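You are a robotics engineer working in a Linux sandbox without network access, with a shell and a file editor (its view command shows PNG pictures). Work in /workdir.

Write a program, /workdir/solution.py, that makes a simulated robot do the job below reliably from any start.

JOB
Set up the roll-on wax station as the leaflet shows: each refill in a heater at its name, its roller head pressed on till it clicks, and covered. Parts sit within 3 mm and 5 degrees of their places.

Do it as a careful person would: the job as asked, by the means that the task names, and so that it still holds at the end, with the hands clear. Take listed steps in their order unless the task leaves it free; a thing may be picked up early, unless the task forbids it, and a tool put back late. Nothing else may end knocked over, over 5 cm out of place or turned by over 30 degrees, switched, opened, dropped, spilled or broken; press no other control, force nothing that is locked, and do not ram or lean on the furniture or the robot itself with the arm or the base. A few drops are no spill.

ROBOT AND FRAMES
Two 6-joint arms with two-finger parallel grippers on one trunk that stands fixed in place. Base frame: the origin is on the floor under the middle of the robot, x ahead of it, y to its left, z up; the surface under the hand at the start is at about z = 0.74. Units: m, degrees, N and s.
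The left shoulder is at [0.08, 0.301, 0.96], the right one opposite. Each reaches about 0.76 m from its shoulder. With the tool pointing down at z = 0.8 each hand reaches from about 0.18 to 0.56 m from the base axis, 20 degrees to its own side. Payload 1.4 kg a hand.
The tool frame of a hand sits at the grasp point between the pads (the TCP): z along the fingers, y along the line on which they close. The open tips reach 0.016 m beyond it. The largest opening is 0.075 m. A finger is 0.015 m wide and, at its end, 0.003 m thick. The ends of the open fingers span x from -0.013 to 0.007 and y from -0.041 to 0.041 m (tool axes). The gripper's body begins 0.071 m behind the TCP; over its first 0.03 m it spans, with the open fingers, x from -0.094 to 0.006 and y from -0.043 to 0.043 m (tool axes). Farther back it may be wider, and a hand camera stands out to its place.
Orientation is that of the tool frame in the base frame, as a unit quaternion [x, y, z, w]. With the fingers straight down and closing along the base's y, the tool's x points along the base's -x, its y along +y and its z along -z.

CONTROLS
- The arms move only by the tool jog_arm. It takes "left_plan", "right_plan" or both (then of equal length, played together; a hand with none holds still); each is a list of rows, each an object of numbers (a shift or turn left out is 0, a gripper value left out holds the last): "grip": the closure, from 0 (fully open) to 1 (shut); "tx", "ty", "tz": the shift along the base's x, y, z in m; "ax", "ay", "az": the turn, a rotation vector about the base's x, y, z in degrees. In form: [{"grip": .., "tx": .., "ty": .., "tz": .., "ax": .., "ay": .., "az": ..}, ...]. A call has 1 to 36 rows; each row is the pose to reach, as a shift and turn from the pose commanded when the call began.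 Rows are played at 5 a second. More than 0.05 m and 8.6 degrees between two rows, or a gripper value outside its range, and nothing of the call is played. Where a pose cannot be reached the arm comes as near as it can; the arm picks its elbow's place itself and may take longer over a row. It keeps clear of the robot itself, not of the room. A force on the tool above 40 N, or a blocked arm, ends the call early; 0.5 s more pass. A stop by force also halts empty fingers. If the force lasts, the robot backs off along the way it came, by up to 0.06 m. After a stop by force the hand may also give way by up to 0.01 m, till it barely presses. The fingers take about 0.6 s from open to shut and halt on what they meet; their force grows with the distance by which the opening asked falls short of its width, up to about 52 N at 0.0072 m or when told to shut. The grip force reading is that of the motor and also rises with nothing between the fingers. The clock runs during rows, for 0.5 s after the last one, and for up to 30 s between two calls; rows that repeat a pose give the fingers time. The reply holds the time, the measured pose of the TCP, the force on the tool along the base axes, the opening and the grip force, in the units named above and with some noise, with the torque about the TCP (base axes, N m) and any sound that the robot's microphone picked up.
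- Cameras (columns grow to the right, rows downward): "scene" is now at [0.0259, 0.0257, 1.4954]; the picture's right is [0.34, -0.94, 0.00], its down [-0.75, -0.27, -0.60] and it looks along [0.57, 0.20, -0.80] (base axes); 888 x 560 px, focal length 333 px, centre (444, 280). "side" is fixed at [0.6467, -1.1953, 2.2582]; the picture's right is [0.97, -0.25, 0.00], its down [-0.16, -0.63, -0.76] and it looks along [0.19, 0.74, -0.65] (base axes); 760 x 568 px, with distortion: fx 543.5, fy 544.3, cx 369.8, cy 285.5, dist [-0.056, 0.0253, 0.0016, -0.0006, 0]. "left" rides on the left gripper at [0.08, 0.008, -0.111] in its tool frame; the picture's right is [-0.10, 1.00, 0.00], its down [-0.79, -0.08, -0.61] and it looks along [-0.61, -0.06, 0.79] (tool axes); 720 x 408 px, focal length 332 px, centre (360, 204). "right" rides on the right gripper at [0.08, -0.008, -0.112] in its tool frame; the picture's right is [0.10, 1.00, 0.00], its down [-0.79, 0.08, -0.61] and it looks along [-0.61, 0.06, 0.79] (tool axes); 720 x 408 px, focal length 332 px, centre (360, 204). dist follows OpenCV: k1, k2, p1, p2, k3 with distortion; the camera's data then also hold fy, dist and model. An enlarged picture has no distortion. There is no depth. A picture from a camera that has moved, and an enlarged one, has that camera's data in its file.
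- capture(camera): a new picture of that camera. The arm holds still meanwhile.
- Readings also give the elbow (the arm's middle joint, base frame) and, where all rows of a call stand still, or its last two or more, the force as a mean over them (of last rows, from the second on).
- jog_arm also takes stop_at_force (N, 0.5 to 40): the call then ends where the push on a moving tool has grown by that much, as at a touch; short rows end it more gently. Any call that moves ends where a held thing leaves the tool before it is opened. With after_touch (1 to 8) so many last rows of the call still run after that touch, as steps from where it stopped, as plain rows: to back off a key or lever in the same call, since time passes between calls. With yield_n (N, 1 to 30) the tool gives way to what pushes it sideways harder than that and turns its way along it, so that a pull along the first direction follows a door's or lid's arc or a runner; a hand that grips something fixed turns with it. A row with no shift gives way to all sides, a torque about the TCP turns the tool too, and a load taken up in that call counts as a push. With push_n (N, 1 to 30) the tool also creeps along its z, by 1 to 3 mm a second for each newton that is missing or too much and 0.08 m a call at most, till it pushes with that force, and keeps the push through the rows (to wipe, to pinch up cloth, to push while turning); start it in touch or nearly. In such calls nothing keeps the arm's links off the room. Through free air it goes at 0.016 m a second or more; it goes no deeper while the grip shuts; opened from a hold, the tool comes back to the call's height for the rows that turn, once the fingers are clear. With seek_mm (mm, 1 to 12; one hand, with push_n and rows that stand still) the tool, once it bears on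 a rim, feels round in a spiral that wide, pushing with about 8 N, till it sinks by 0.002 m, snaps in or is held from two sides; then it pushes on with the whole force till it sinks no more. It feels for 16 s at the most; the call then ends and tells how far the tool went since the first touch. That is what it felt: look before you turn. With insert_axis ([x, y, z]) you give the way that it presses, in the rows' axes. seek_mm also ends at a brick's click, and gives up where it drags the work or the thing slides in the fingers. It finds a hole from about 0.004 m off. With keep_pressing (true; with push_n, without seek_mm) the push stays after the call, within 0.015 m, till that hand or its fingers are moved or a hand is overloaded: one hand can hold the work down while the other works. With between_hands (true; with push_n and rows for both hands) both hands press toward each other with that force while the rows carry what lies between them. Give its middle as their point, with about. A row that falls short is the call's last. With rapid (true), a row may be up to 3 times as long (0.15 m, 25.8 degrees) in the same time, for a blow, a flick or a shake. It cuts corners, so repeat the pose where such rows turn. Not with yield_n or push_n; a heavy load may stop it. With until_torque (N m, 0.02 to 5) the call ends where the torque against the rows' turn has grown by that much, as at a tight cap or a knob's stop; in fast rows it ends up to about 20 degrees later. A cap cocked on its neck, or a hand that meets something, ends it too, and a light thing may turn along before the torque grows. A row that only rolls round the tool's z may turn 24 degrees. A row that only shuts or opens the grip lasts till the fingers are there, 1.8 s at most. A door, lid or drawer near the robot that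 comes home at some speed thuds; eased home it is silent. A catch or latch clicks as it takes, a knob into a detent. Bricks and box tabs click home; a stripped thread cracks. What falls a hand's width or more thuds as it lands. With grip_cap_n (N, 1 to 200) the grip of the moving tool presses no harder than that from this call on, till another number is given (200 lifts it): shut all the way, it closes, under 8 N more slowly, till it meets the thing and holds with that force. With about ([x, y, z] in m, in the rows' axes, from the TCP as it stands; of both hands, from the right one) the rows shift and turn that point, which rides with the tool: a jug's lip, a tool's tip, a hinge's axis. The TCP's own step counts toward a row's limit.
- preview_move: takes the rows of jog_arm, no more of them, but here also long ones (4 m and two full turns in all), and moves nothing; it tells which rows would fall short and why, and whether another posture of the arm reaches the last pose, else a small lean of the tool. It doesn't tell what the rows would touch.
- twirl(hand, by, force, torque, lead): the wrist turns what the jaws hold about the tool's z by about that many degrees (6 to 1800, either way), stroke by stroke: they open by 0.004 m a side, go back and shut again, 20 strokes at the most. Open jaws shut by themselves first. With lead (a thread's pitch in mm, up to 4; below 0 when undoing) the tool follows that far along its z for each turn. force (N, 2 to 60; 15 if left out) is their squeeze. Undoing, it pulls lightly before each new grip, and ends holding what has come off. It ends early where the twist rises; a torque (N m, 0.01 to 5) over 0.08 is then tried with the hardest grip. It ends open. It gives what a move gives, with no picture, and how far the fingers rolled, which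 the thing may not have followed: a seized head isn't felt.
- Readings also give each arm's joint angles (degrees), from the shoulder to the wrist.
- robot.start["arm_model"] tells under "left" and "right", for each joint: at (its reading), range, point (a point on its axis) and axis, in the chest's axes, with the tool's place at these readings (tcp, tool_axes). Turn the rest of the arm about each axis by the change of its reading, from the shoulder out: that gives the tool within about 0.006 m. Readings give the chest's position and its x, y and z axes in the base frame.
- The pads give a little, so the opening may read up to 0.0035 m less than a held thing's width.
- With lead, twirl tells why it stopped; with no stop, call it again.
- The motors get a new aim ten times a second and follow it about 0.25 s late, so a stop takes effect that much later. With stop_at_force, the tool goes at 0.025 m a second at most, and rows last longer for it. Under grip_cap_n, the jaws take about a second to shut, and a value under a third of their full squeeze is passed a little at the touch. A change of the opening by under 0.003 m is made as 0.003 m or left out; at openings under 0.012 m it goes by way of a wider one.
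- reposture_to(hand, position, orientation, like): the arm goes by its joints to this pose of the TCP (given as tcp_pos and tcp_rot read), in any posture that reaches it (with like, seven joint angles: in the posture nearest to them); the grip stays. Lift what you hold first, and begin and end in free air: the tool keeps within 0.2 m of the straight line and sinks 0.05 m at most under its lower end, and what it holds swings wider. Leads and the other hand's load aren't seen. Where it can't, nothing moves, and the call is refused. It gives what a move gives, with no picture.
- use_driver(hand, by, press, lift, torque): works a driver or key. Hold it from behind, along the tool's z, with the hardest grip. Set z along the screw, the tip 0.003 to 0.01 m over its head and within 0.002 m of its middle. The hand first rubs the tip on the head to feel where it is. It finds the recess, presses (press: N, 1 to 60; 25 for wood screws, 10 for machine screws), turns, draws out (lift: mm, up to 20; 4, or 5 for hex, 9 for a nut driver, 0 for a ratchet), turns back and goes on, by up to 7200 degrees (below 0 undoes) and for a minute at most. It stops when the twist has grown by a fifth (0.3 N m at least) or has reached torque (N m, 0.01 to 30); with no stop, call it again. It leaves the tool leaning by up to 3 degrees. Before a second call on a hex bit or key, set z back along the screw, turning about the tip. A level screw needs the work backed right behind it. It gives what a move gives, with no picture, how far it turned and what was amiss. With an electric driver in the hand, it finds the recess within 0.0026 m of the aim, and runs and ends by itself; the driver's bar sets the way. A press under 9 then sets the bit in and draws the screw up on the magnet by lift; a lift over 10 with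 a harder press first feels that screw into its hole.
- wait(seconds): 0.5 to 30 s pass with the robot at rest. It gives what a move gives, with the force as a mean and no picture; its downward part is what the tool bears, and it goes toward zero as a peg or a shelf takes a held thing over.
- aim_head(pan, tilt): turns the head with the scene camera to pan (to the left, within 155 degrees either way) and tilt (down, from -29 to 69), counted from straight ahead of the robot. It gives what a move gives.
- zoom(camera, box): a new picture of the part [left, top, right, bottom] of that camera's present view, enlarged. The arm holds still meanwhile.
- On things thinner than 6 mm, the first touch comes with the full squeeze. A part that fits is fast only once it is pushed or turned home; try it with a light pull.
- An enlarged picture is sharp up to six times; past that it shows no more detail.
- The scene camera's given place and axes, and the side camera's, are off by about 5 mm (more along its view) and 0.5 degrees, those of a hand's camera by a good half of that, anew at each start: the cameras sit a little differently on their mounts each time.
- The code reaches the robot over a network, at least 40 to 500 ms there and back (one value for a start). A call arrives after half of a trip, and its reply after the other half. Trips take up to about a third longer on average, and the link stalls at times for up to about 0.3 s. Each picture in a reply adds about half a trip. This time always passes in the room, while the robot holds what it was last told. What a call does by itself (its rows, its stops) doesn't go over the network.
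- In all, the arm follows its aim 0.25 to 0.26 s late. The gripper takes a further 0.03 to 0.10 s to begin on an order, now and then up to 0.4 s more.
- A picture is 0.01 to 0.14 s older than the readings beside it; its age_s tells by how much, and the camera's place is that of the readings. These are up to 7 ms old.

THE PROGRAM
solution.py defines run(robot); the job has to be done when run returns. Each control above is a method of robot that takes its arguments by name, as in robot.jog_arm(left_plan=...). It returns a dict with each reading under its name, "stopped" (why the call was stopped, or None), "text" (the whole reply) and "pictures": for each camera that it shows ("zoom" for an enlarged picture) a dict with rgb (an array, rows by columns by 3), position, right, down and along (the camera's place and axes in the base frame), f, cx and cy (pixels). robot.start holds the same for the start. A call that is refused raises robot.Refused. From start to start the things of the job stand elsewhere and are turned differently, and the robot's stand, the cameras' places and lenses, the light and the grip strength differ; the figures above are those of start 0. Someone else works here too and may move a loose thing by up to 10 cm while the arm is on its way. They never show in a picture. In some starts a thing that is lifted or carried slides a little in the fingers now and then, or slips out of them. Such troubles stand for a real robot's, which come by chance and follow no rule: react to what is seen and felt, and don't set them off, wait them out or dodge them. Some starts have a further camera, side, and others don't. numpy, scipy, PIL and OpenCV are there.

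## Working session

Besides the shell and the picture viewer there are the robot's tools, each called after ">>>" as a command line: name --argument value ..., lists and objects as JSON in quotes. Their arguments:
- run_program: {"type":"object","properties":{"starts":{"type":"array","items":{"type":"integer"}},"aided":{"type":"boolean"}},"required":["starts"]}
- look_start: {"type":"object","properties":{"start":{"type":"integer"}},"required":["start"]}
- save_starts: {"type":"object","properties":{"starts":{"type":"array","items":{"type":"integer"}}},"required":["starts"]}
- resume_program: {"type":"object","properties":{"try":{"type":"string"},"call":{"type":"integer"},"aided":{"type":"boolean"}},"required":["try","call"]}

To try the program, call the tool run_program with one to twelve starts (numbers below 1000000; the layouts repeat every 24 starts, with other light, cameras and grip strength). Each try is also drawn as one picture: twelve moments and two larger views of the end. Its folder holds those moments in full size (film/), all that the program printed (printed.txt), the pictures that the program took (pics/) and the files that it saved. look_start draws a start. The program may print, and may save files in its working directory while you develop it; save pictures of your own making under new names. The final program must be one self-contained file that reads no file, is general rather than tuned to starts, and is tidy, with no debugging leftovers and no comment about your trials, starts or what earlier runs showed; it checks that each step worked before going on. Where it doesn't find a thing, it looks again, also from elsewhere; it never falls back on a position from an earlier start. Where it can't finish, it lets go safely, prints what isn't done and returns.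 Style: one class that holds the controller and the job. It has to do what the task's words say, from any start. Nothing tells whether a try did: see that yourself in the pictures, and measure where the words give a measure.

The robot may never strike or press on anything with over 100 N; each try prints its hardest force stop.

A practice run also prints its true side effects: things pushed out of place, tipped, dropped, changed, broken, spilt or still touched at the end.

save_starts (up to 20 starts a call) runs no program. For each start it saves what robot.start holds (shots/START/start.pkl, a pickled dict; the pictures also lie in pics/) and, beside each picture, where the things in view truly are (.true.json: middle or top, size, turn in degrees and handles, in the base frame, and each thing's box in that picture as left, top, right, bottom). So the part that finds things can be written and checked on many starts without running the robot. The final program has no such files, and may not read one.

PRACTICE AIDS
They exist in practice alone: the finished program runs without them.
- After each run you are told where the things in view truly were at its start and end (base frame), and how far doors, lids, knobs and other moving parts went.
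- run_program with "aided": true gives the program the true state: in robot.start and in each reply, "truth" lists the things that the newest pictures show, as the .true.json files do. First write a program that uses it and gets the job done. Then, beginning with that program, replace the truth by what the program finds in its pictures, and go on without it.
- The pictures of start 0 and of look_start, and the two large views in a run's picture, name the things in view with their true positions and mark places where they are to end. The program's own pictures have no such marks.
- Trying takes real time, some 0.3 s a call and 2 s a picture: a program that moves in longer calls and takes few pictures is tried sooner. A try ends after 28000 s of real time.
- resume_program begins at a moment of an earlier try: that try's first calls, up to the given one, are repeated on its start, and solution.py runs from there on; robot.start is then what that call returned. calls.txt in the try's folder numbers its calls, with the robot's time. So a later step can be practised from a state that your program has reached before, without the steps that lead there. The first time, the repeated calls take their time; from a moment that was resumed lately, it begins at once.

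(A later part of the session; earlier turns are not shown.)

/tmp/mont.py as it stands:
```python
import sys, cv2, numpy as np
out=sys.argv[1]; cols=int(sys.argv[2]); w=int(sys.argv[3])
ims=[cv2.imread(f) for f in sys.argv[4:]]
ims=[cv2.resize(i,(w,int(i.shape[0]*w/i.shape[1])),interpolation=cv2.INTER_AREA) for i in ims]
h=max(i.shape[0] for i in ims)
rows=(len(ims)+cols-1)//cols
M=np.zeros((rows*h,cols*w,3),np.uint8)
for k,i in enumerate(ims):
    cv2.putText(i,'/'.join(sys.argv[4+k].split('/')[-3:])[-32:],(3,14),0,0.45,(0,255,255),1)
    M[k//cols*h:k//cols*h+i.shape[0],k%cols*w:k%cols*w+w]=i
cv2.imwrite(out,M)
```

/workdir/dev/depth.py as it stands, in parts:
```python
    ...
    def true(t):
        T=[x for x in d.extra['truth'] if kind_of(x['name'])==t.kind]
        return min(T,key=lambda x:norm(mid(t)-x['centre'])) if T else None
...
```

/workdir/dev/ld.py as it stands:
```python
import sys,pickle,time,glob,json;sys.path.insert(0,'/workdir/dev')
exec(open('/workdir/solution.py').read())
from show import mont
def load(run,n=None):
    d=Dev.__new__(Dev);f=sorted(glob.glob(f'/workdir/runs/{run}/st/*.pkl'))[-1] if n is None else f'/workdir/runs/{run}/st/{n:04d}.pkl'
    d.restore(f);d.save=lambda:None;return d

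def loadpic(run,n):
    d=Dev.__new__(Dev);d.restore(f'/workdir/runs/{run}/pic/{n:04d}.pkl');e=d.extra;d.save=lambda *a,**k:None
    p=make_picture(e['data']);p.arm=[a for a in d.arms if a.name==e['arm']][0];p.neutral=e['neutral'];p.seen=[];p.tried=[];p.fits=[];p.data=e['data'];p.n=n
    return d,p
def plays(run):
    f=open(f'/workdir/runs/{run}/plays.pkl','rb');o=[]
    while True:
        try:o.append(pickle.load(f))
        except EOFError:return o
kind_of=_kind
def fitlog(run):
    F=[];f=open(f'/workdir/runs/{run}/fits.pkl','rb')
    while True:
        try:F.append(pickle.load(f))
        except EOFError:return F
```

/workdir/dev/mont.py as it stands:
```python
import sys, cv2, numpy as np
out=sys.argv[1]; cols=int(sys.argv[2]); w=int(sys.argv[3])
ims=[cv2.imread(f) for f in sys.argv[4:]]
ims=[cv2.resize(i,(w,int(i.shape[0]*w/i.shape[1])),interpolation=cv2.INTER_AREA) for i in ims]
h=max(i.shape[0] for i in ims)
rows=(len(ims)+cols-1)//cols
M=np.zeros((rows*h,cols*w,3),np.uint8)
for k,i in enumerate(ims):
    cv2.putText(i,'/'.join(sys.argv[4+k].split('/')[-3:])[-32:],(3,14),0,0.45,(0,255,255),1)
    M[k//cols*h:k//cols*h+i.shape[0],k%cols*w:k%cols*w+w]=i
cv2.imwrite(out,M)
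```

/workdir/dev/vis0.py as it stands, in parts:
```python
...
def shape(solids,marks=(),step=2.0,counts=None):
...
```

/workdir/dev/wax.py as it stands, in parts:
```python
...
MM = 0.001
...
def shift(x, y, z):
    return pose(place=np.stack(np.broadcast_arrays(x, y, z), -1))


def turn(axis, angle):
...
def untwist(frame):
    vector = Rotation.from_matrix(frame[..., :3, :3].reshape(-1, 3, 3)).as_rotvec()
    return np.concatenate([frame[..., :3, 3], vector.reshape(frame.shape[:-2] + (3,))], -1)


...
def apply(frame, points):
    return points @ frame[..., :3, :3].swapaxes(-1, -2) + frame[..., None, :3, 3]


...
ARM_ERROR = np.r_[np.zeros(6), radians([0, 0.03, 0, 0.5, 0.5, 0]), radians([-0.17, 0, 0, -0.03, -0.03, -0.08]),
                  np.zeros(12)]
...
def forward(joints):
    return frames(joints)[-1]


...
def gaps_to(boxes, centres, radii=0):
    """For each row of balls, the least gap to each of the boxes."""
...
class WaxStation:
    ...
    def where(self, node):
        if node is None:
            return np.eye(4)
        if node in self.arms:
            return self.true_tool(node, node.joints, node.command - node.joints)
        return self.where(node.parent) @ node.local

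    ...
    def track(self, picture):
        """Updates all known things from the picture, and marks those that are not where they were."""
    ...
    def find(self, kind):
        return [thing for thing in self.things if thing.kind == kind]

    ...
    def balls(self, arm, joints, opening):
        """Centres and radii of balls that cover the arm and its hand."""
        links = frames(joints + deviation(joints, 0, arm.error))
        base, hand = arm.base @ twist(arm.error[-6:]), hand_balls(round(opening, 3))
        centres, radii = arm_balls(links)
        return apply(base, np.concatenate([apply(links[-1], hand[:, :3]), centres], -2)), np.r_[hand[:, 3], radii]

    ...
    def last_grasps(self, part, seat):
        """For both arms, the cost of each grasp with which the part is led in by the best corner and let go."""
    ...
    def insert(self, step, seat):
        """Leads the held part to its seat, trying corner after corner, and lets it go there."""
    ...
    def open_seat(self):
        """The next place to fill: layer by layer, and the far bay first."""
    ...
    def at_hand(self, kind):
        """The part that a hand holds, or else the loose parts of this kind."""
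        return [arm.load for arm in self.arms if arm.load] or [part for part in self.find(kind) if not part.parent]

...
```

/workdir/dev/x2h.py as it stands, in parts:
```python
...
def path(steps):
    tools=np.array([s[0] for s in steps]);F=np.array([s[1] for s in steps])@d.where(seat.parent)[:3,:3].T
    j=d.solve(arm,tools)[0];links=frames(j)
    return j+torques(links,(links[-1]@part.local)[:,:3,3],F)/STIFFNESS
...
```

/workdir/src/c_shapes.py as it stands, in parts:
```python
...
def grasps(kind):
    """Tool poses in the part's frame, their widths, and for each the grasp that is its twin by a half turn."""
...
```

```bash
cd /workdir/src; cat e_seeing.py
```

```text
    # Seeing

    def photograph(self, arm, thing=None):
        """A picture from the hand's camera, enlarged around the thing if one is given."""
        if thing is None:
            data = self.robot.capture(camera=arm.name)["pictures"][arm.name]
        else:
            middle = apply(inv(self.where(arm.camera)) @ self.where(thing), thing.shape.middle[None])[0]
            half = arm.lens.size / 2 * np.clip((norm(thing.shape.half) + 0.03) / middle[2] * 2, 0.2, 1)
            centre = np.clip(project(arm.lens, middle), half, arm.lens.size - half)
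            frame = np.r_[centre - half, centre + half].round().astype(int).tolist()
            data = self.robot.zoom(camera=arm.name, box=frame)["pictures"]["zoom"]
        self.take_reading(arm, camera_pose(data) @ inv(arm.mount))
        picture = make_picture(data)
        if len(arm.greys) < 3 and thing is None:
            lit = picture.tone[picture.tone[..., 0] > 4.6][::97]
            arm.greys.append(lit[norm(lit[:, 1:] - np.median(lit[:, 1:], 0), axis=1) < 0.1])
        picture.arm, picture.neutral = arm, np.median(np.vstack(arm.greys), 0)
        picture.seen = []
        return picture

    def sight_test(self, arm, thing, view):
        """A test of which points around a thing with this view are hidden neither by other things nor by the arms."""
        back, second = inv(self.where(arm.camera)), self.other(arm)
        blockers = [(finger_model(round(each.opening, 3)).screens, back @ self.where(each)) for each in self.arms]
        middle = apply(view, thing.shape.middle[None])[0]
        for other in self.things:
            if other is not thing and other.kind != "board" and not other.lost:
                place = back @ self.where(other)
                theirs = apply(place, other.shape.middle[None])[0]
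                sight = np.clip(theirs @ middle / (middle @ middle), 0, 1) * middle
                if norm(theirs - sight) < norm(thing.shape.half) + norm(other.shape.half):
                    blockers.append((other.shape.hulls, place))
        centres, radii = self.balls(second, second.joints, second.opening)
        centres, radii = apply(back, centres[radii > 0]), radii[radii > 0]
        return lambda points: unblocked(points, blockers) & past_balls(points, centres, radii)

    def fit(self, picture, thing, slack=0, leeway=None):
        """Matches the thing where it is expected, give or take the slack."""
        view, slopes = self.relative(thing, picture.arm.camera)
        if apply(view, thing.shape.corners)[:, 2].min() < 0.02:
            return None
        share = thing.shape.roughness * MM / thing.shape.half[:2].mean()
        sight = view[:3, 3] @ view[:3, :3] + thing.shape.middle
        noise = self.wobble(thing, thing, thing.shape.roughness, np.degrees(1.1 * share))
        noise[:3, :3] += np.outer(sight, sight) * share ** 2
        if thing.parent is picture.arm and not np.any(slack):
            noise += self.wobble(thing, thing.parent, 0.1, (0.1, 4, 0.1))
        doubt = slopes @ (self.covariance + slack) @ slopes.T + noise
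        fit = match(picture, thing.shape, view, doubt if leeway is None else leeway, view, doubt,
                    self.sight_test(picture.arm, thing, view))
        if fit:
            fit.noise, fit.slack = noise, slack
        return fit

    def accept(self, picture, thing, fit):
        self.covariance += fit.slack
        self.absorb(thing, picture.arm.camera, fit.view, fit.doubt, fit.noise)
        picture.seen.append(thing)
        thing.lost = False

    def slack(self, thing, arm):
        """How far a thing may have been nudged or may have slid in the fingers, and the arm's camera may be off."""
        camera = self.widened(arm.slots[REMAINDER], np.diag(2 * ARM_DOUBT[REMAINDER]) ** 2)
        if thing.parent in self.arms:
            return self.widened(thing.slots, self.wobble(thing, thing.parent, (7, 0.5, 7), (1, 12, 1)))
        if thing.parent:
            return camera + self.tipping(thing) + self.widened(thing.slots, self.wobble(thing, thing, 0.5, 0.7))
        nudge = ((4, 4, 0.5), (0.1, 0.1, 2)) if thing.kind in FITTINGS else (4, (4, 4, 6))
        return camera + self.widened(thing.slots, self.wobble(thing, None, *nudge))

    def track(self, picture):
        """Updates all known things from the picture, and marks those that are not where they were."""
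        low = self.where(picture.arm.camera)[2, 3] < TABLE + 0.12
        for thing in sorted(self.things, key=lambda each: -norm(each.shape.half)):
            large = thing.kind in FITTINGS
            fit = thing.kind != "leaflet" and not (large and low) and self.fit(picture, thing)
            if not fit or (fit.shown < 0.25 and (fit.support < 0.88 or fit.surprise > 3 or not thing.parent)):
                continue
            if fit.shown > 0.3 + 0.1 * large and (fit.support < 0.88 or fit.surprise > 4):
                wider = self.fit(picture, thing, self.slack(thing, picture.arm))
                least = 0.82 if large or thing.parent is picture.arm else 0.72
                if wider and wider.support > max(least, fit.support + (0.06 if fit.surprise < 4.5 else -0.02)):
                    fit = wider
            if fit.support > 0.72 and fit.surprise < 5:
                self.accept(picture, thing, fit)
            elif fit.shown > 0.5 and fit.support < 0.5:
                thing.lost = True
        return picture

    def identify(self, picture, thing, places, colour):
        """The best match for the thing among these places and their lookalikes. The thing is put there."""
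        shape, before, fits = thing.shape, thing.local, []
        loose = ((40, 40, 0.3), (0.05, 0.05, 30)) if thing.kind in FITTINGS else ((30, 30, 6), (9, 9, 20))

        def attempt(place):
            self.put(thing, None, place)
            fit = self.fit(picture, thing, self.widened(thing.slots, self.wobble(thing, None, *loose)),
                           self.wobble(thing, None, min(55 * norm(shape.half) + 1, 8), 3))
            if fit and fit.surprise < 5:
                covered, fit.start = silhouette(picture, shape, fit.view) > 0, place
                if colour[covered].sum() > 0.15 * covered.sum() * fit.shown:
                    fits.append(fit)

        for place in places:
            attempt(place)
        best = max(fits, key=lambda fit: fit.merit, default=None)
        if best and shape.lookalikes:
            del fits[:]
            for lookalike in shape.lookalikes:
                attempt(self.where(picture.arm.camera) @ best.view @ lookalike)
            best = max(fits + [best], key=lambda fit: fit.support + 0.1 * fit.start[:3, 2] @ self.cover_axis)
        self.put(thing, None, best.start if best else before)
        return best

    def open_ground(self, picture, kind):
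        """Marks the pixels where a thing of this kind may show: in the work area, and not behind something known."""
        camera = self.where(picture.arm.camera)
        pixels = np.moveaxis(np.mgrid[:picture.size[1]:4, :picture.size[0]:4][::-1], 0, -1)
        rays = np.dstack([pixels - picture.centre, np.full(pixels.shape[:2], picture.focal)]) / picture.focal
        sights = rays @ camera[:3, :3].T
        ground = camera[:3, 3] + sights * (camera[2, 3] - TABLE - 0.03) / np.maximum(-sights[..., 2:], 0.01)
        free = (abs(ground[..., :2] - [0.5, 0]) < [0.3, 0.7]).all(-1) | (kind in FITTINGS)
        fingers = [(finger_model(round(picture.arm.opening, 3)).screens, inv(picture.arm.camera.local))]
        free &= unblocked(rays.reshape(-1, 3) * 0.3, fingers).reshape(free.shape)
        picture.open = cv2.resize(free.astype("u1"), tuple(picture.size), interpolation=cv2.INTER_NEAREST) > 0
        for thing in self.things:
            beneath = thing.kind == "board" or (thing.kind == "dock" and KINDS[kind][2] and kind != "board")
            if not beneath and not thing.lost:
                picture.open &= silhouette(picture, thing.shape, inv(camera) @ self.where(thing)) == 0

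    def missing(self, kind):
        return KINDS[kind][1] - sum(thing.kind == kind for thing in self.things)

    def new_thing(self, kind):
        thing = self.spare.pop() if self.spare else self.new_node(None, np.eye(4), spread(1, 1))
        thing.kind, thing.shape, thing.lost, thing.penalty = kind, SHAPES[KINDS[kind][0]], False, np.zeros((2, 1))
        return thing

    def discover(self, picture, kinds):
        """Searches the picture for things of these kinds that are not yet known."""
        for kind in filter(self.missing, kinds):
            colour, tried = colour_map(picture, KINDS[kind][2]), np.zeros(picture.size[::-1], "u1")
            for _ in range(8):
                thing = self.new_thing(kind)
                self.open_ground(picture, kind)
                if kind in FITTINGS:
                    found = more = self.spot_fitting(picture, thing, colour, tried)
                else:
                    found, more = self.spot_part(picture, thing, colour, tried)
                if not found:
                    self.spare.append(thing)
                if not more or not self.missing(kind):
                    break

    def spot_fitting(self, picture, thing, colour, tried):
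        camera = self.where(picture.arm.camera)
        for other in self.find(thing.kind):
            tried |= silhouette(picture, other.shape, inv(camera) @ self.where(other)) * (other is not thing)
        colour, bounds = colour * picture.open * (tried == 0), FITTINGS[thing.kind]
        if thing.lost:
            (x, y), yaw = thing.local[:2, 3], np.degrees(untwist(thing.local)[5])
            bounds = Record(x=(x - 0.13, x + 0.13), y=(y - 0.13, y + 0.13), yaw=(yaw - 45, yaw + 45))
        places = scan(picture, camera, thing.shape, colour, bounds)
        return self.adopt(picture, thing, self.identify(picture, thing, places, colour))

    def spot_part(self, picture, thing, colour, tried):
        """Tries the likeliest patch of colour, then an enlarged picture of it. Tells: found, and worth going on."""
        arm, camera = picture.arm, self.where(picture.arm.camera)
        size = picture.focal * norm(thing.shape.half) / (camera[2, 3] - TABLE) * 0.8
        scale = max(1, size / 10)
        patch, around, left = (cv2.resize(layer.astype("f4"), None, fx=1 / scale, fy=1 / scale,
                                          interpolation=cv2.INTER_AREA)
                               for layer in (colour * picture.open, colour, picture.open & (tried == 0)))
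        mass = left * (cv2.GaussianBlur(patch, (0, 0), 0.4 * size / scale, borderType=cv2.BORDER_CONSTANT)
                       - 0.6 * cv2.GaussianBlur(around, (0, 0), 1.2 * size / scale))
        if mass.max() < 0.15:
            return False, False
        seed = (np.array(np.unravel_index(mass.argmax(), mass.shape)[::-1]) + 0.5) * scale
        cv2.circle(tried, seed.astype(int).tolist(), int(0.9 * size), 1, -1)
        fit = self.identify(picture, thing, self.places_under(picture, thing, colour, seed), colour * picture.open)
        if not fit or fit.support < 0.7 or fit.shown < 0.55:
            return False, True
        shot = self.photograph(arm, thing)
        self.open_ground(shot, thing.kind)
        colour = colour_map(shot, KINDS[thing.kind][2])
        seed = project(shot, apply(fit.view, thing.shape.middle[None]))[0]
        places = [camera @ fit.view] + self.places_under(shot, thing, colour, seed)
        return self.adopt(shot, thing, self.identify(shot, thing, places, colour * shot.open)), True

    def places_under(self, picture, thing, colour, seed):
        """Where a part under the seed pixel may lie: on the table, or on the dock if that is behind it."""
        camera, floors = self.where(picture.arm.camera), [TABLE + 0.004]
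        for dock in self.find("dock"):
            covered = silhouette(picture, dock.shape, inv(camera) @ dock.local)
            if covered[tuple(seed.clip(0, picture.size - 1).astype(int)[::-1])]:
                floors.append(TABLE + 2 * dock.shape.half[2])
        return [place for floor in floors
                for place in sweep(picture, camera, thing.shape, colour * picture.open, seed, floor)]

    def adopt(self, picture, thing, fit):
        """Takes a match for a thing if it is good enough and leaves the room of the others to them."""
        if not fit:
            return False
        middle = apply(self.where(picture.arm.camera) @ fit.view, thing.shape.middle[None])[None]
        others = [(self.where(other) @ frame, half) for other in self.things for frame, half in other.shape.boxes
                  if (other.kind == "board") == (thing.kind == "board") and not other.lost]
        least = FITTINGS.get(thing.kind, Record(support=0.78, shown=0.7))
        self.note("adopt?", thing.kind, np.round(middle[0, 0] * 100), "%.2f %.2f c%.2f up%.1f" % (fit.support, fit.shown, fit.contrast, thing.local[2, 2]))  #D
        if (fit.support < least.support - 0.07 * thing.lost or fit.shown < least.shown - 0.4 * thing.lost
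                or (fit.contrast < 0.33 and thing.kind not in FITTINGS) or (gaps_to(others, middle) < 0.005).any()):
            return False
        if thing not in self.things:
            self.things.append(thing)
        if thing.kind == "cover":
            self.cover_axis = UP
        self.accept(picture, thing, fit)
        return True

    def forget(self, thing):
        self.things.remove(thing)
        self.spare.append(thing)
        if thing.kind == "cover":
            self.cover_axis = thing.local[:3, 2]

    def find(self, kind):
        return [thing for thing in self.things if thing.kind == kind]

    def look(self, arm, kinds):
        """Follows the known things in a new picture, drops those that have gone, and looks for these kinds."""
        picture = self.track(self.photograph(arm))
        for thing in list(self.things):
            if thing.lost and thing.parent is None and thing.kind != "dock":
                self.forget(thing)
        self.discover(picture, kinds)

    def calibrate_mount(self, arm):
        """Finds where the camera sits on the hand, from the fingertips in its first picture."""
        fingers = self.new_node(arm, np.eye(4), spread(0.6, 0.05), shape=finger_model(round(arm.opening, 3)))
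        view, slopes = self.relative(fingers, arm.camera)
        doubt = slopes @ self.covariance @ slopes.T + spread(0.1, 0.01)
        data = self.robot.start["pictures"][arm.name]
        fit = match(make_picture(data), fingers.shape, view, doubt, view, doubt, lambda points: True)
        if fit and fit.support > 0.8:
            self.absorb(fingers, arm.camera, fit.view, fit.doubt, spread(0.1, 0.01))

    def dock_views(self, arm, point):
        """Pictures of the place where the dock is looked for, each from somewhere else."""
        earlier = []
        self.park(self.other(arm))
        for step in ((-3, 0), (0, 0), (3, 0), (0, -8), (0, 8), (-3, 0), (0, -16), (0, 16), (0, 0)):
            if self.aim(arm, np.r_[point[:2] + np.array(step) / 100, TABLE], 0.45, earlier):
                yield self.photograph(arm)
        raise Setback("the dock is not to be seen")

    def meet_dock(self, arm):
        """Looks for the dock afresh. Both arms' first sight of it sets their readings right."""
        known = self.find("dock")
        for picture in self.dock_views(arm, known[0].local[:2, 3] if known else np.array([0.5, 0])):
            others, self.things = self.things, []
            self.discover(picture, ["dock"])
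            found, self.things = self.things, others + self.things
            if found:
                if known:
                    self.assume(found[0], known[0], np.eye(4), spread(0.05, 0.02))
                    self.forget(found[0])
                return self.track(picture)

    def follow_dock(self, dock):
        """Finds a dock that has been moved, with all that stands in it."""
        before, riders = dock.local, sum(self.stacks, [])
        for picture in self.dock_views(self.arms[int(before[1, 3] < 0)], before[:2, 3]):
            for thing in riders + [dock]:
                thing.lost = True
            self.open_ground(picture, "dock")
            for thing in riders:
                thing.lost = False
            if self.spot_fitting(picture, dock, colour_map(picture, None), np.zeros(picture.size[::-1], "u1")):
                return self.track(picture)
            self.put(dock, None, before)
            self.loosen(dock, self.wobble(dock, None, 3, (0.1, 0.1, 1)))

    def survey(self):
        """Looks over the table until everything is found."""
        for arm in self.arms:
            self.calibrate_mount(arm)
            self.park(arm)
        for arm in self.arms:
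            self.discover(self.meet_dock(arm), FITTINGS)
            earlier = []
            if self.missing("leaflet") and self.aim(arm, (0.76, self.find("dock")[0].local[1, 3], 0.82), 0.62, earlier):
                self.look(arm, FITTINGS)
            for point, reach in (((0.5, 0.3 * arm.side, TABLE), 0.42), ((0.42, 0.3 * arm.side, TABLE), 0.36)):
                if self.aim(arm, point, reach, earlier):
                    self.look(arm, KINDS)
            self.park(arm)
        self.search([kind for kind in KINDS if kind != "leaflet"])

    def search(self, kinds, near=None):
        """Looks from ever new places until these things are found, first around a point if one is given."""
        points = [(0.4, 0.2), (0.58, 0.3), (0.4, 0.42), (0.55, 0.12), (0.4, -0.2), (0.55, -0.35), (0.38, -0.42),
                  (0.38, 0), (0.62, -0.1), (0.6, 0.48), (0.45, -0.55)]
        if near is None:
            family = [self.where(thing)[:2, 3] for thing in self.things if thing.parent is None
                      and any(self.missing(kind) and kind.split()[-1] in thing.kind for kind in kinds)]
            near = np.mean(family or [(0.5, 0)], 0)
        earlier, self.searching = [], True
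        for point in [near[:2]] * 2 + sorted(points, key=lambda point: norm(point - near[:2])) * 2:
            if not any(map(self.missing, kinds)):
                break
            arm = self.arms[int(point[1] < -0.02)]
            self.park(self.other(arm))
            if any(self.aim(arm, (*point, TABLE + 0.02), reach, earlier) for reach in (0.34, 0.42)):
                self.look(arm, KINDS)
        self.searching = False
```

```bash
cd /workdir; export OMP_NUM_THREADS=1; cat > /tmp/docks.py <<'E'
import json,glob,numpy as np
for s in range(12):
    T={}
    for f in glob.glob(f'shots/{s}/pics/*.true.json'):
        d=json.load(open(f)); d=d if isinstance(d,list) else d.get('things',d)
        for t in d:
            T[t['name']]=t
    k=[n for n in T if 'dock' in n][0];t=T[k];c=t.get('centre') or t.get('middle');yaw=np.radians(t.get('yaw',t.get('turn',0)))
    out=[]
    for b in(-.085,0,.085):
        p=np.array(c[:2])+np.array([[np.cos(yaw),-np.sin(yaw)],[np.sin(yaw),np.cos(yaw)]])@[b,.006]
        out.append('(%.3f,%.3f) R%.3f'%(*p,min(np.hypot(p[0]-.06,p[1]-y) for y in(.3,-.3))))
    print(s,c,round(np.degrees(yaw)),*out)
E
python3 /tmp/docks.py; cat dev/ready.py; cat dev/x6.py dev/variants.py
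```

```text
0 [0.486, 0.042, 0.759] -8 (0.403,0.060) R0.418 (0.487,0.048) R0.496 (0.571,0.036) R0.575
1 [0.543, -0.067, 0.759] -1 (0.458,-0.060) R0.465 (0.543,-0.061) R0.539 (0.628,-0.062) R0.616
2 [0.456, 0.041, 0.759] 42 (0.389,-0.011) R0.437 (0.452,0.045) R0.467 (0.515,0.102) R0.496
3 [0.535, -0.019, 0.759] -155 (0.615,0.011) R0.625 (0.538,-0.024) R0.551 (0.460,-0.060) R0.467
4 [0.499, -0.119, 0.759] -178 (0.584,-0.122) R0.554 (0.499,-0.125) R0.473 (0.414,-0.128) R0.394
5 [0.551, -0.092, 0.759] -150 (0.628,-0.055) R0.618 (0.554,-0.097) R0.534 (0.480,-0.140) R0.450
6 [0.469, -0.094, 0.759] -163 (0.552,-0.075) R0.541 (0.471,-0.100) R0.457 (0.389,-0.125) R0.373
7 [0.536, -0.015, 0.759] 10 (0.451,-0.024) R0.479 (0.535,-0.009) R0.557 (0.619,0.006) R0.631
8 [0.504, 0.03, 0.759] 95 (0.505,-0.055) R0.508 (0.498,0.029) R0.515 (0.491,0.114) R0.469
9 [0.536, -0.023, 0.759] -171 (0.621,-0.016) R0.629 (0.537,-0.029) R0.549 (0.453,-0.042) R0.470
10 [0.486, -0.137, 0.759] 17 (0.403,-0.156) R0.372 (0.484,-0.131) R0.457 (0.566,-0.106) R0.541
11 [0.448, 0.007, 0.759] -155 (0.528,0.037) R0.536 (0.451,0.002) R0.492 (0.373,-0.034) R0.411
"""estimated minus true offset of the held part over its seat at each 'ready' (seat axes)"""
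import sys,re;sys.path.insert(0,'/workdir/dev')
from ld import *
kinds=sys.argv[1].split(',')
for run in sys.argv[2:]:
    L=open(f'/workdir/runs/{run}/log.txt').read().split('\n');pics=sorted(int(f[-8:-4]) for f in glob.glob(f'/workdir/runs/{run}/pic/*.pkl'));print('==',run)
    for i,l in enumerate(L):
        m=re.match(r'\[(\d+) \d+s\] plan (.*?) \[.*(left|right) FINAL.* w(\d+) tilt pick (\S+) put (\S+)',l)
        if m: plan=m
        m=re.match(r'\[(\d+) \d+s\]    ready \[.*?\] \[(.*?)\] \[(.*?)\] \[(.*?)\]',l)
        if not m or not any(k in plan[2] for k in kinds): continue
        res=next((re.search(r'straight \[(.*?)\].*?(T\[.*, (.*?)\]|$)',x) for x in L[i:i+14] if 'straight' in x),None)
        n=max(p for p in pics if p<=int(m[1]));d,p=loadpic(run,n);d.track(p)
        arm=[a for a in d.arms if a.load][0];part=arm.load;seat=d.open_seat();par=seat.parent
        mid=lambda t:apply(d.where(t),t.shape.middle[None])[0]
        def tr(t):
            T=[x for x in d.extra['truth'] if kind_of(x['name'])==t.kind]
            return min(T,key=lambda x:norm(mid(t)-x['centre'])) if T else None
        a,b=tr(part),tr(par)
        if not a or not b: continue
        R=d.where(par)[:3,:3];e=(mid(part)-mid(par)-np.array(a['centre'])+b['centre'])@R/MM
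        yaw=lambda t:np.degrees(np.arctan2(d.where(t)[1,0],d.where(t)[0,0]))
        ey=(yaw(part)-yaw(par)-a['yaw']+b['yaw']+90)%180-90
        lean=np.array(m[2].split(),float);foot=np.array(m[3].split(),float)
        print(n,part.kind[:3],'on',par.kind[:4],plan[3][0]+plan[4],plan[6],'lean',lean.round(),'aside',foot[:2]*-np.sign(lean),'err',e[:2]*-np.sign(lean),'z %.1f yaw %.1f tilt %.0f/%.0f'%(e[2],ey,np.degrees(np.arccos(d.where(part)[2,2])),a['tilt']),'->',res and res[3])
# repeated entries of the next part; VARIANTS from dev/variants.py
exec(open('/workdir/dev/variants.py').read())
d.refresh();seat=d.open_seat();how=seat.how;base=dict(vars(how))
for _ in range(3):
    step=d.plan(d.at_hand(seat.kind),seat);d.pick(step)
    if step.final: break
    d.set_down(step)
arm,part=step.arm,step.part
tools=lambda poses:d.where(seat.parent)@seat.local@poses@step.flip@inv(part.local)
upright=lambda h:tools(shift(0,0,np.array(h)*MM))
d.go_above(arm,upright(how.depth+np.array([35,25,18])));d.watch(arm);d.oversee(arm,part)
for v in VARIANTS:
    vars(how).update(base);vars(how).update(v);entry.cache_clear();res=[];tried=np.zeros(4)
    for k in range(REPEAT):
        ways=[entry(seat.parent.kind,c) for c in CORNERS];boxes=d.obstacles([seat.parent])
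        costs=np.array([d.strain(arm,tools(w.poses),arm.opening,boxes).max() for w in ways])+tried
        if np.isinf(costs.min()): res.append('noroom');break
        i=costs.argmin();way=ways[i];tried[i]+=5
        d.glide(arm,[tools(shift(0,0,2*MM)@way.poses[0])]);d.watch(arm);d.oversee(arm,part)
        d.settle(arm,tools(way.poses[0]),(1.2,1.2,5),part.local[:3,3]);d.foot(f"ready {costs} {way.poses[0][:2, 2] * 57}",part,seat,step)
        d.bear(arm,tools(way.poses),way.forces@d.where(seat.parent)[:3,:3].T,part.local[:3,3])
        f=np.interp(np.arange(12),[0,5,8,11],[2,how.push,how.push,2]);d.bear(arm,upright([0]*12),np.outer(-f,UP),part.local[:3,3])
        d.foot('blind',part,seat,step);d.covariance+=d.tipping(seat.parent);d.watch(arm);d.oversee(arm,part);d.foot('straight',part,seat,step)
        z=d.astray(part,seat)[2];res.append('c%d %.0f/%s'%(i,z,d.truth_of(part).split(']')[0].split(', ')[-1][2:]))
        d.lift(arm,(how.depth+16-z)*MM);d.straighten();d.oversee(arm,part)
    d.note(v,res,loud=True)
REPEAT=5
VARIANTS=[{},dict(lean=(9,10),aside=(2,2.5))]
```

```bash
cd /workdir; export OMP_NUM_THREADS=1; cat > dev/p5.py <<'E'
"""far-bay cover feasibility over synthetic dock poses"""
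import sys;sys.path.insert(0,'/workdir/dev')
from ld import *
d=load('028_start1',491);dock=d.find('dock')[0];leaf=d.find('leaflet')[0]
print(untwist(dock.local).round(3).tolist(),[(a.error[:6]*57.3).round(1).tolist()+(a.error[-6:-3]*1000).round().tolist() for a in d.arms])
if 'nom' in sys.argv:
    for a in d.arms: a.error=ARM_ERROR.copy()
holds=grasps('cover');n=len(holds.tools)//72;tilt=np.tile(np.arange(-180,180,5),n);q=np.repeat(np.arange(n),72)
for x,y in((.543,-.067),(.54,0),(.56,-.05),(.56,0)):
  for yaw in (0,15,30,45,180,195):
    dock.local=shift(x,y,dock.local[2,3])@turn(2,radians(yaw));leaf.local[1,3]=y
    seat=d.open_seat();part=d.at_hand('cover')[0];f=d.last_grasps(part,seat);goal=d.where(seat.parent)[:2,3]
    s=''
    for a in range(2):
        for k in range(n):
            ok=np.isfinite(f[a])&(q==k)
            if ok.any(): s+=' | %s q%d %d..%d best %d:%.1f'%('LR'[a],k,tilt[ok].min(),tilt[ok].max(),tilt[ok][f[a][ok].argmin()],f[a][ok].min())
    print(x,y,yaw,'R%.3f'%min(np.hypot(goal[0]-.06,goal[1]-v) for v in(.3,-.3)),s)
E
python3 dev/p5.py nom; python3 dev/ready.py cover 028_start1; grep -A12 -n "plan cover" runs/028_start9/log.txt | grep -v "      pic" | head -20 | cut -c1-200
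```

```text
[0.538, -0.061, 0.74, 0.0, -0.0, 0.002] [[0.8, -0.3, 0.5, 2.4, 1.1, -2.0, -1.0, -6.0, -2.0], [0.9, 0.3, -0.1, -0.7, -0.1, -0.7, -4.0, -3.0, 2.0]]
0.543 -0.067 0 R0.616  | L q1 90..90 best 90:7.9 | R q2 45..45 best 45:1.5
0.543 -0.067 15 R0.621  | L q1 65..105 best 65:2.8 | R q2 45..45 best 45:1.5
0.543 -0.067 30 R0.621  | L q1 55..105 best 55:2.0 | R q2 45..45 best 45:1.5
0.543 -0.067 45 R0.615  | L q1 45..100 best 45:1.5 | R q2 45..45 best 45:1.5
0.543 -0.067 180 R0.612  | R q0 45..50 best 45:1.4
0.543 -0.067 195 R0.619  | L q3 70..105 best 70:3.0 | R q0 45..50 best 45:1.4
0.54 0 0 R0.637 
0.54 0 15 R0.623  | L q1 60..100 best 60:2.4
0.54 0 30 R0.606  | L q1 45..100 best 45:1.5
0.54 0 45 R0.585  | L q1 40..95 best 40:1.2
0.54 0 180 R0.637  | R q0 50..50 best 50:3.2
0.54 0 195 R0.631  | L q3 60..105 best 60:2.5
0.56 -0.05 0 R0.639 
0.56 -0.05 15 R0.644  | L q1 70..105 best 70:3.0
0.56 -0.05 30 R0.644  | L q1 55..105 best 55:2.0
0.56 -0.05 45 R0.625  | L q1 45..100 best 45:1.5
0.56 -0.05 180 R0.634  | R q0 50..50 best 50:3.1
0.56 -0.05 195 R0.641  | L q3 70..105 best 70:3.1
0.56 0 0 R0.655 
0.56 0 15 R0.641  | L q1 65..105 best 65:2.9
0.56 0 30 R0.624  | L q1 50..100 best 50:1.8
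0.56 0 45 R0.604  | L q1 40..100 best 40:1.3
0.56 0 180 R0.655 
0.56 0 195 R0.649  | L q3 70..105 best 70:3.0
== 028_start1
523 cov on narr r25 45 lean [ 5. 10.] aside [-2.6 -4.5] err [ 0.3 -0.3] z 0.1 yaw -0.3 tilt 11/10 -> 0.909
549 cov on narr r25 45 lean [ 5. 10.] aside [-3.7 -4.2] err [ 0.4 -1. ] z -0.3 yaw -0.8 tilt 10/10 -> 0.907
341:[476 777s] plan cover [47. 36. 75.] up 1.0 left stage [43. 12. 74.] cost 3.3 w49 tilt pick 1 put -5
344-[485 798s] grasp [ 1.7 -2.9 -2. ] [ 0.2 -0.3  0.4] 48.9
349-[496 819s] adopt? cover [43. 12. 75.] 0.94 1.00 c0.71 up1.0
351:[496 819s] plan cover [43. 12. 74.] up 1.0 right FINAL cost 3.4 w25 tilt pick 50 put 50
354-[504 838s] grasp [ 1.6  1.  -0.1] [-0.1  0.4  0.3] 24.7
358-[509 843s]    hover [-0.9  5.2 41.3] [ 0.3  1.1 -0.9] lag [-0.5 -2.5  2.4 -1.4 -0.2 -0.4] T[0.621, -0.01, 0.943] y-170 t1
361-[512 845s]    ready [inf inf 2.7 inf] [ 6.  -9.8] [ 0.6 -3.  24.4] [9.9 6.3 0.1] lag [-0.3  1.1 -1.3  0.8  0.8 -0.2] T[0.625, -0.02, 0.926] y-169 t11
362-[514 855s]    blind [-0.1  0.1  0.9] [-0.2 -0.2  0.3] lag [-0.2  0.1 -0.2  1.6 -0.1 -0.1] T[0.621, -0.014, 0.902] y-169 t1
--
369:[519 859s] plan cover [54. 25. 75.] up 1.0 left FINAL cost 1.4 w25 tilt pick 40 put 40
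372-[529 877s] grasp [-1.6 -0.4 -0.3] [ 0.  -0.2 -0.2] 24.7
376-[534 883s]    hover [-11.5   0.3  47. ] [ 1.1  0.9 -0.6] lag [-0.1  0.3  1.5 -0.7  0.3  0.3] T[0.527, -0.028, 0.948] y9 t1
379-[539 888s]    ready [inf inf inf 0.3] [-5.   9.9] [-4.1  3.4 24.6] [-10.   -5.    0.5] lag [-0.1  1.  -0.8  0.7  0.2  0.2] T[0.532, -0.022, 0.926] y10 t11
380-[542 902s]    blind [-0.1 -0.7  1.5] [-0.2 -0.2  0.2] lag [-0.1 -0.   0.1  0.9 -0.4  0. ] T[0.535, -0.026, 0.902] y9 t0
--
387:[547 905s] plan cover [47. 45. 75.] up 1.0 left FINAL cost 1.1 w49 tilt pick 14 put 25
390-[555 919s] grasp [ 0.3  0.3 -2.9] [-0.2  0.4  0.2] 48.9
394-[561 930s]    hover [-6.7  4.5 42.1] [ 6.   0.5 -0.5] lag [-0.3 -1.4  0.9 -0.9 -0.4 -0.4] T[0.448, -0.039, 0.944] y9 t7
397-[565 934s]    ready [0.2 0.2 inf 0.2] [-5.  -9.9] [-2.1 -4.  20.8] [10.1 -4.8 -0.3] lag [-0.2 -1.1 -0.  -0.1  0.6 -0.4] T[0.453, -0.047, 0.923] y9 t12
398-[568 948s]    blind [-3.1 -0.4  0.3] [-0.3  0.4 -0.3] lag [-0.   0.1 -0.5  0.8  0.5  0.1] T[0.455, -0.041, 0.902] y9 t1
```

```bash
cd /workdir; export OMP_NUM_THREADS=1; ls runs/028_start1/ov | awk '$1>="0520" && $1<="0556"' | tr '\n' ' '; cat > /tmp/a.py <<'E'
import sys;sys.path.insert(0,'/workdir/dev')
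from ld import *
for n in (519,520,522,523,528,529,548,549,553,554):
    try: d,p=loadpic('028_start1',n)
    except Exception as e: continue
    print(n,p.arm.name,[(t['name'][:12],t['centre'],t['yaw'],t['tilt']) for t in d.extra['truth'] if t['centre'][0]>.6 and t['centre'][0]<.65 and abs(t['centre'][1]+.06)<.03])
for r in plays('028_start1'):
    if 520<=r['n']<=528 or 549<=r['n']<=552: print(r['n'],r['who'][-3:],len(r['path']),np.degrees(r['path'][-1]),np.degrees(r['q']),r['F'])
E
python3 /tmp/a.py; python3 dev/mont.py /tmp/m.png 2 700 runs/028_start1/ov/05{28,29,53,54}.jpg
```

```text
0520.jpg 0522.jpg 0523.jpg 0528.jpg 0529.jpg 0531.jpg 0535.jpg 0536.jpg 0540.jpg 0541.jpg 0545.jpg 0546.jpg 0548.jpg 0549.jpg 0553.jpg 0554.jpg 519 right [('heater sleev', [0.627, -0.063, 0.804], -1.0, 0), ('roller cover', [0.629, -0.066, 0.944], -1.0, 2), ('aloe wax ref', [0.628, -0.063, 0.825], -1.0, 0), ('narrow rolle', [0.628, -0.063, 0.893], 179.0, 0)]
520 left [('heater sleev', [0.627, -0.063, 0.804], -1.0, 0), ('roller cover', [0.629, -0.066, 0.944], -1.0, 2), ('aloe wax ref', [0.628, -0.063, 0.825], -1.0, 0), ('narrow rolle', [0.628, -0.063, 0.893], 179.0, 0)]
522 right [('heater sleev', [0.627, -0.063, 0.804], -1.0, 0), ('roller cover', [0.624, -0.07, 0.922], -2.0, 10), ('aloe wax ref', [0.628, -0.063, 0.825], -1.0, 0), ('narrow rolle', [0.628, -0.063, 0.893], 179.0, 0)]
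523 left [('heater sleev', [0.627, -0.063, 0.804], -1.0, 0), ('roller cover', [0.624, -0.07, 0.922], -2.0, 10), ('aloe wax ref', [0.628, -0.063, 0.825], -1.0, 0), ('narrow rolle', [0.628, -0.063, 0.893], 179.0, 0)]
528 right [('heater sleev', [0.627, -0.063, 0.804], -1.0, 0), ('roller cover', [0.628, -0.065, 0.909], -2.0, 1), ('aloe wax ref', [0.627, -0.063, 0.826], -1.0, 0), ('narrow rolle', [0.627, -0.064, 0.893], 178.0, 0)]
529 left [('heater sleev', [0.627, -0.063, 0.804], -1.0, 0), ('roller cover', [0.628, -0.065, 0.909], -2.0, 1), ('aloe wax ref', [0.627, -0.063, 0.826], -1.0, 0), ('narrow rolle', [0.627, -0.064, 0.893], 178.0, 0)]
548 right [('heater sleev', [0.627, -0.062, 0.804], -1.0, 0), ('roller cover', [0.622, -0.068, 0.924], -2.0, 10), ('aloe wax ref', [0.627, -0.063, 0.825], -1.0, 0), ('narrow rolle', [0.627, -0.063, 0.893], 178.0, 0)]
549 left [('heater sleev', [0.627, -0.062, 0.804], -1.0, 0), ('roller cover', [0.622, -0.068, 0.924], -2.0, 10), ('aloe wax ref', [0.627, -0.063, 0.825], -1.0, 0), ('narrow rolle', [0.627, -0.063, 0.893], 178.0, 0)]
553 right [('heater sleev', [0.628, -0.063, 0.804], -1.0, 0), ('roller cover', [0.629, -0.065, 0.907], -1.0, 0), ('aloe wax ref', [0.627, -0.063, 0.826], -1.0, 0), ('narrow rolle', [0.627, -0.064, 0.893], 178.0, 0)]
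554 left [('heater sleev', [0.628, -0.063, 0.804], -1.0, 0), ('roller cover', [0.629, -0.065, 0.907], -1.0, 0), ('aloe wax ref', [0.627, -0.063, 0.826], -1.0, 0), ('narrow rolle', [0.627, -0.064, 0.893], 178.0, 0)]
521 ['insert', 'glide', 'follow'] 5 [ 24.   42.4 -22.5 -68.6 -12.6 -24.2] [ 23.9  44.  -23.5 -67.4 -12.2 -24.4] [7.9, 4.9, 0.8]
524 ['advance', 'insert', 'settle'] 2 [ 24.6  41.2 -20.3 -71.2 -13.4 -23.2] [ 24.2  42.9 -21.3 -69.9 -12.4 -23.9] [5.1, 2.4, 0.8]
525 ['insert', 'bear', 'follow'] 36 [ 26.3  53.1 -32.5 -62.4 -20.8 -18.3] [ 26.5  51.  -34.3 -62.  -20.4 -19. ] [-3.0, -0.5, 5.8]
526 ['insert', 'bear', 'follow'] 15 [ 26.8  54.4 -39.3 -53.  -18.2 -20.5] [ 26.3  54.5 -42.9 -53.2 -18.4 -20.8] [2.5, 1.0, 4.7]
527 ['insert', 'bear', 'follow'] 12 [ 26.9  54.3 -40.3 -53.2 -18.9 -20. ] [ 26.5  54.2 -42.1 -52.1 -18.5 -20.5] [3.6, 2.2, 1.0]
550 ['insert', 'bear', 'follow'] 36 [ 26.5  52.6 -31.4 -63.2 -21.1 -18. ] [ 26.7  50.4 -32.8 -63.2 -21.  -18.9] [-6.5, -2.4, 3.4]
551 ['insert', 'bear', 'follow'] 15 [ 27.   53.8 -38.  -53.9 -18.5 -20.3] [ 26.4  53.6 -40.9 -54.7 -18.7 -20.3] [1.2, 0.1, 4.8]
552 ['insert', 'bear', 'follow'] 12 [ 27.1  53.7 -39.  -54.1 -19.3 -19.9] [ 26.6  53.5 -39.8 -54.4 -18.8 -20.3] [1.2, 1.2, 0.8]
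```

View /tmp/m.png

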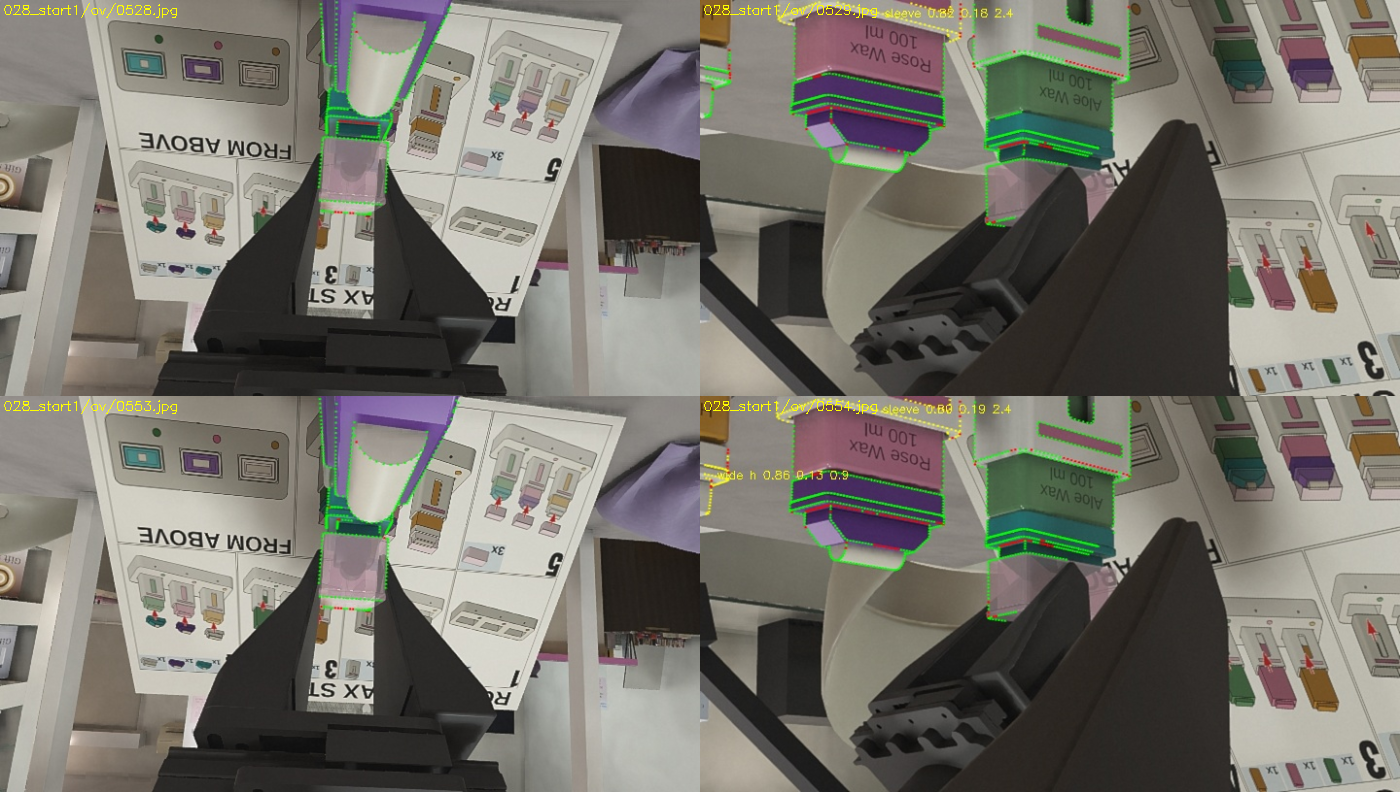

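```bash
cd /workdir; export OMP_NUM_THREADS=1; cat > /tmp/a.py <<'E'
import sys;sys.path.insert(0,'/workdir/dev')
from ld import *
for n in (523,528,529,553,554):
    d,p=loadpic('028_start1',n);d.track(p);arm=d.arms[1];seat=d.open_seat();H=d.where(seat.parent)
    tool=inv(H)@d.where(arm);print(n,'tool in head',tool[:3,3]/MM,'tilt',np.degrees(np.arccos(-tool[2,2])),'cam',apply(tool,np.array([[85,0,-121]])*MM)/MM,'cover',untwist(inv(H)@d.where(arm.load)@turn(2,np.pi))*[1e3,1e3,1e3,57,57,57],'inhand',inv(arm.load.local)[:3,3]/MM)
    c,r=d.balls(arm,arm.joints,arm.opening)
    for st in d.stacks:
        t=st[2];B=[(d.where(t)@f,h) for f,h in t.shape.boxes];print('   ',t.kind,gaps_to(B,c[None],r)[0]/MM,gaps_to(B,c[None,-14:-12],r[-14:-12])[0]/MM)
    print('   ',[(t['name'][:8],t['centre'],t['tilt']) for t in d.extra['truth'] if 'head' in t['name']])
E
python3 /tmp/a.py; grep -n "\[49[0-9] \|\[50[0-9] " runs/028_start1/log.txt | cut -c1-200; python3 - <<'E'
import sys;sys.path.insert(0,'/workdir/dev')
from ld import *
for r in plays('028_start1'):
    if 495<=r['n']<=508: print(r['n'],r['who'][-3:],len(r['path']),np.degrees(r['path'][-1]),np.degrees(r['q']),forward(r['q'])[:3,3]/MM,forward(r['path'][-1])[:3,3]/MM)
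E
```

```text
523 tool in head [12.   8.  47.2] tilt 47.759517742939515 cam [[158.4  10.1  67.5]] cover [  2.8   5.4  32.4 -10.3   3.2  -1.1] inhand [-8.2 -0.  15.5]
    wide head [39.5 36.3 24.8 19.3] [39.5 36.3 24.8 19.3]
    medium head [53.2 50.6 45.6 47.4] [58.  55.4 50.4 54.1]
    narrow head [22.1 18.9 10.7  4.9] [1000. 1000. 1000. 1000.]
    [('wide rol', [0.457, -0.059, 0.893], 3), ('medium r', [0.543, -0.063, 0.894], 3), ('narrow r', [0.628, -0.063, 0.893], 0)]
528 tool in head [ 7.4  1.  34.6] tilt 42.81970593521271 cam [[152.    0.4  65.5]] cover [-0.4  1.1 19.1 -0.2 -0.8 -0.5] inhand [-8.   0.  15.4]
    wide head [37.4 34.2 22.  15.7] [37.4 34.2 22.  15.7]
    medium head [48.  45.5 40.5 42.4] [52.7 50.1 44.7 48.2]
    narrow head [9.7 6.5 3.5 6.2] [1000. 1000. 1000. 1000.]
    [('wide rol', [0.458, -0.059, 0.894], 2), ('medium r', [0.543, -0.063, 0.894], 3), ('narrow r', [0.627, -0.064, 0.893], 0)]
529 tool in head [ 6.5  0.9 34.3] tilt 42.41028842217518 cam [[150.9   1.   66.4]] cover [-1.3  0.9 18.6 -0.2 -2.5 -0.2] inhand [-8.5 -0.  15.3]
    wide head [37.2 34.  21.8 15.5] [37.2 34.  21.8 15.5]
    medium head [48.  45.5 40.4 42.4] [52.5 49.8 44.5 48. ]
    narrow head [9.4 6.2 3.4 6. ] [1000. 1000. 1000. 1000.]
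    [('wide rol', [0.458, -0.059, 0.894], 2), ('medium r', [0.543, -0.063, 0.894], 3), ('narrow r', [0.627, -0.064, 0.893], 0)]
553 tool in head [ 6.1  1.2 33.2] tilt 43.963104179975765 cam [[151.3   0.7  61.3]] cover [-2.1  1.2 17.8 -0.5  0.2 -0.6] inhand [-8.1 -0.  15.5]
    wide head [33.5 30.3 18.1 11.9] [33.5 30.3 18.1 11.9]
    medium head [47.1 44.6 39.4 41.1] [49.6 47.1 42.2 46.1]
    narrow head [8.3 5.1 3.7 6.4] [1000. 1000. 1000. 1000.]
    [('wide rol', [0.458, -0.059, 0.894], 2), ('medium r', [0.543, -0.063, 0.894], 3), ('narrow r', [0.627, -0.064, 0.893], 0)]
554 tool in head [ 5.8  1.1 33. ] tilt 43.62925825264631 cam [[150.8   1.6  62. ]] cover [-2.4  1.  17.2 -0.4 -1.3 -0.2] inhand [-8.6 -0.  15.6]
    wide head [33.4 30.2 18.  11.7] [33.4 30.2 18.  11.7]
    medium head [47.1 44.7 39.4 41.1] [49.4 46.8 41.9 45.9]
    narrow head [8.1 4.9 3.5 6.2] [1000. 1000. 1000. 1000.]
    [('wide rol', [0.458, -0.059, 0.894], 2), ('medium r', [0.543, -0.063, 0.894], 2), ('narrow r', [0.627, -0.064, 0.893], 0)]
326:[490 945s]    push 0 [-0.8  0.9 -0.2] [ 0.4 -1.4  0.5 -0.8 -0.4 -0.1] T[0.457, -0.059, 0.893] y-180 t3
328:[491 947s] plan cover [41. 24. 75.] up 1.0 right FINAL cost 2.0 w25 tilt pick 45 put 45
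331:[505 968s] grasp [-7.6  0.1 -3.3] [ 0.2 -0.9 -0.5] 24.7
496 ['advance', 'pick', 'settle'] 2 [ 52.6  68.4 -40.3 -71.2  19.6  20.9] [ 52.3  70.9 -43.  -68.7  20.1  20.6] [ 355.6  529.7 -180.4] [ 356.7  534.1 -165.9]
497 ['advance', 'pick', 'settle'] 2 [ 52.6  67.  -43.9 -67.6  19.3  20.9] [ 52.3  69.6 -45.9 -65.6  19.8  20.5] [ 359.8  534.1 -154.5] [ 361.8  539.4 -134.7]
498 ['advance', 'pick', 'settle'] 2 [ 52.6  66.8 -41.4 -70.2  19.3  20.9] [ 52.4  69.  -44.1 -67.3  19.7  20.6] [ 359.3  534.4 -156.2] [ 361.   538.3 -143.5]
499 ['pick', 'glide', 'follow'] 6 [ 52.4  72.6 -42.1 -71.6  19.6  20.1] [ 52.4  72.9 -45.2 -68.3  19.8  20.4] [ 357.5  532.  -188.4] [ 355.9  530.3 -198.3]
501 ['advance', 'pick', 'settle'] 2 [ 52.4  70.2 -38.5 -75.   20.1  20.1] [ 52.4  72.  -41.7 -72.6  20.   20.4] [ 357.6  533.7 -192. ] [ 356.2  532.9 -188.1]
502 ['advance', 'pick', 'settle'] 2 [ 52.4  69.4 -38.5 -71.1  19.3  20.1] [ 52.2  71.  -40.6 -71.3  19.9  20.4] [ 355.2  527.  -191.9] [ 351.5  523.1 -188.6]
503 ['advance', 'pick', 'settle'] 2 [ 52.8  72.2 -42.3 -72.1  19.   20.1] [ 52.5  72.2 -44.5 -70.4  19.7  20.2] [ 360.2  537.9 -180.6] [ 356.6  535.1 -192.1]
504 ['advance', 'pick', 'settle'] 2 [ 52.8  70.2 -39.6 -73.3  19.   20.9] [ 52.5  71.9 -42.2 -71.1  19.6  20.4] [ 356.3  531.5 -191.8] [ 356.   533.4 -185.2]
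505 ['advance', 'pick', 'grip'] 2 [ 52.8  70.2 -39.6 -73.3  19.   20.9] [ 52.5  72.  -42.2 -71.2  19.6  20.4] [ 356.4  531.4 -192.3] [ 356.   533.4 -185.2]
506 ['lift', 'glide', 'follow'] 6 [ 51.9  66.6 -45.3 -63.5  19.7  20.6] [ 52.   69.4 -47.6 -61.2  19.7  20.6] [ 357.7  526.  -151.1] [ 362.8  529.5 -129.9]
508 ['insert', 'go_above', 'follow'] 19 [ 26.2  56.4 -53.3 -42.6 -19.  -20.6] [ 26.2  56.8 -55.6 -40.5 -17.9 -20.9] [559.2 234.9 -10.5] [561.3 232.4 -16. ]
```

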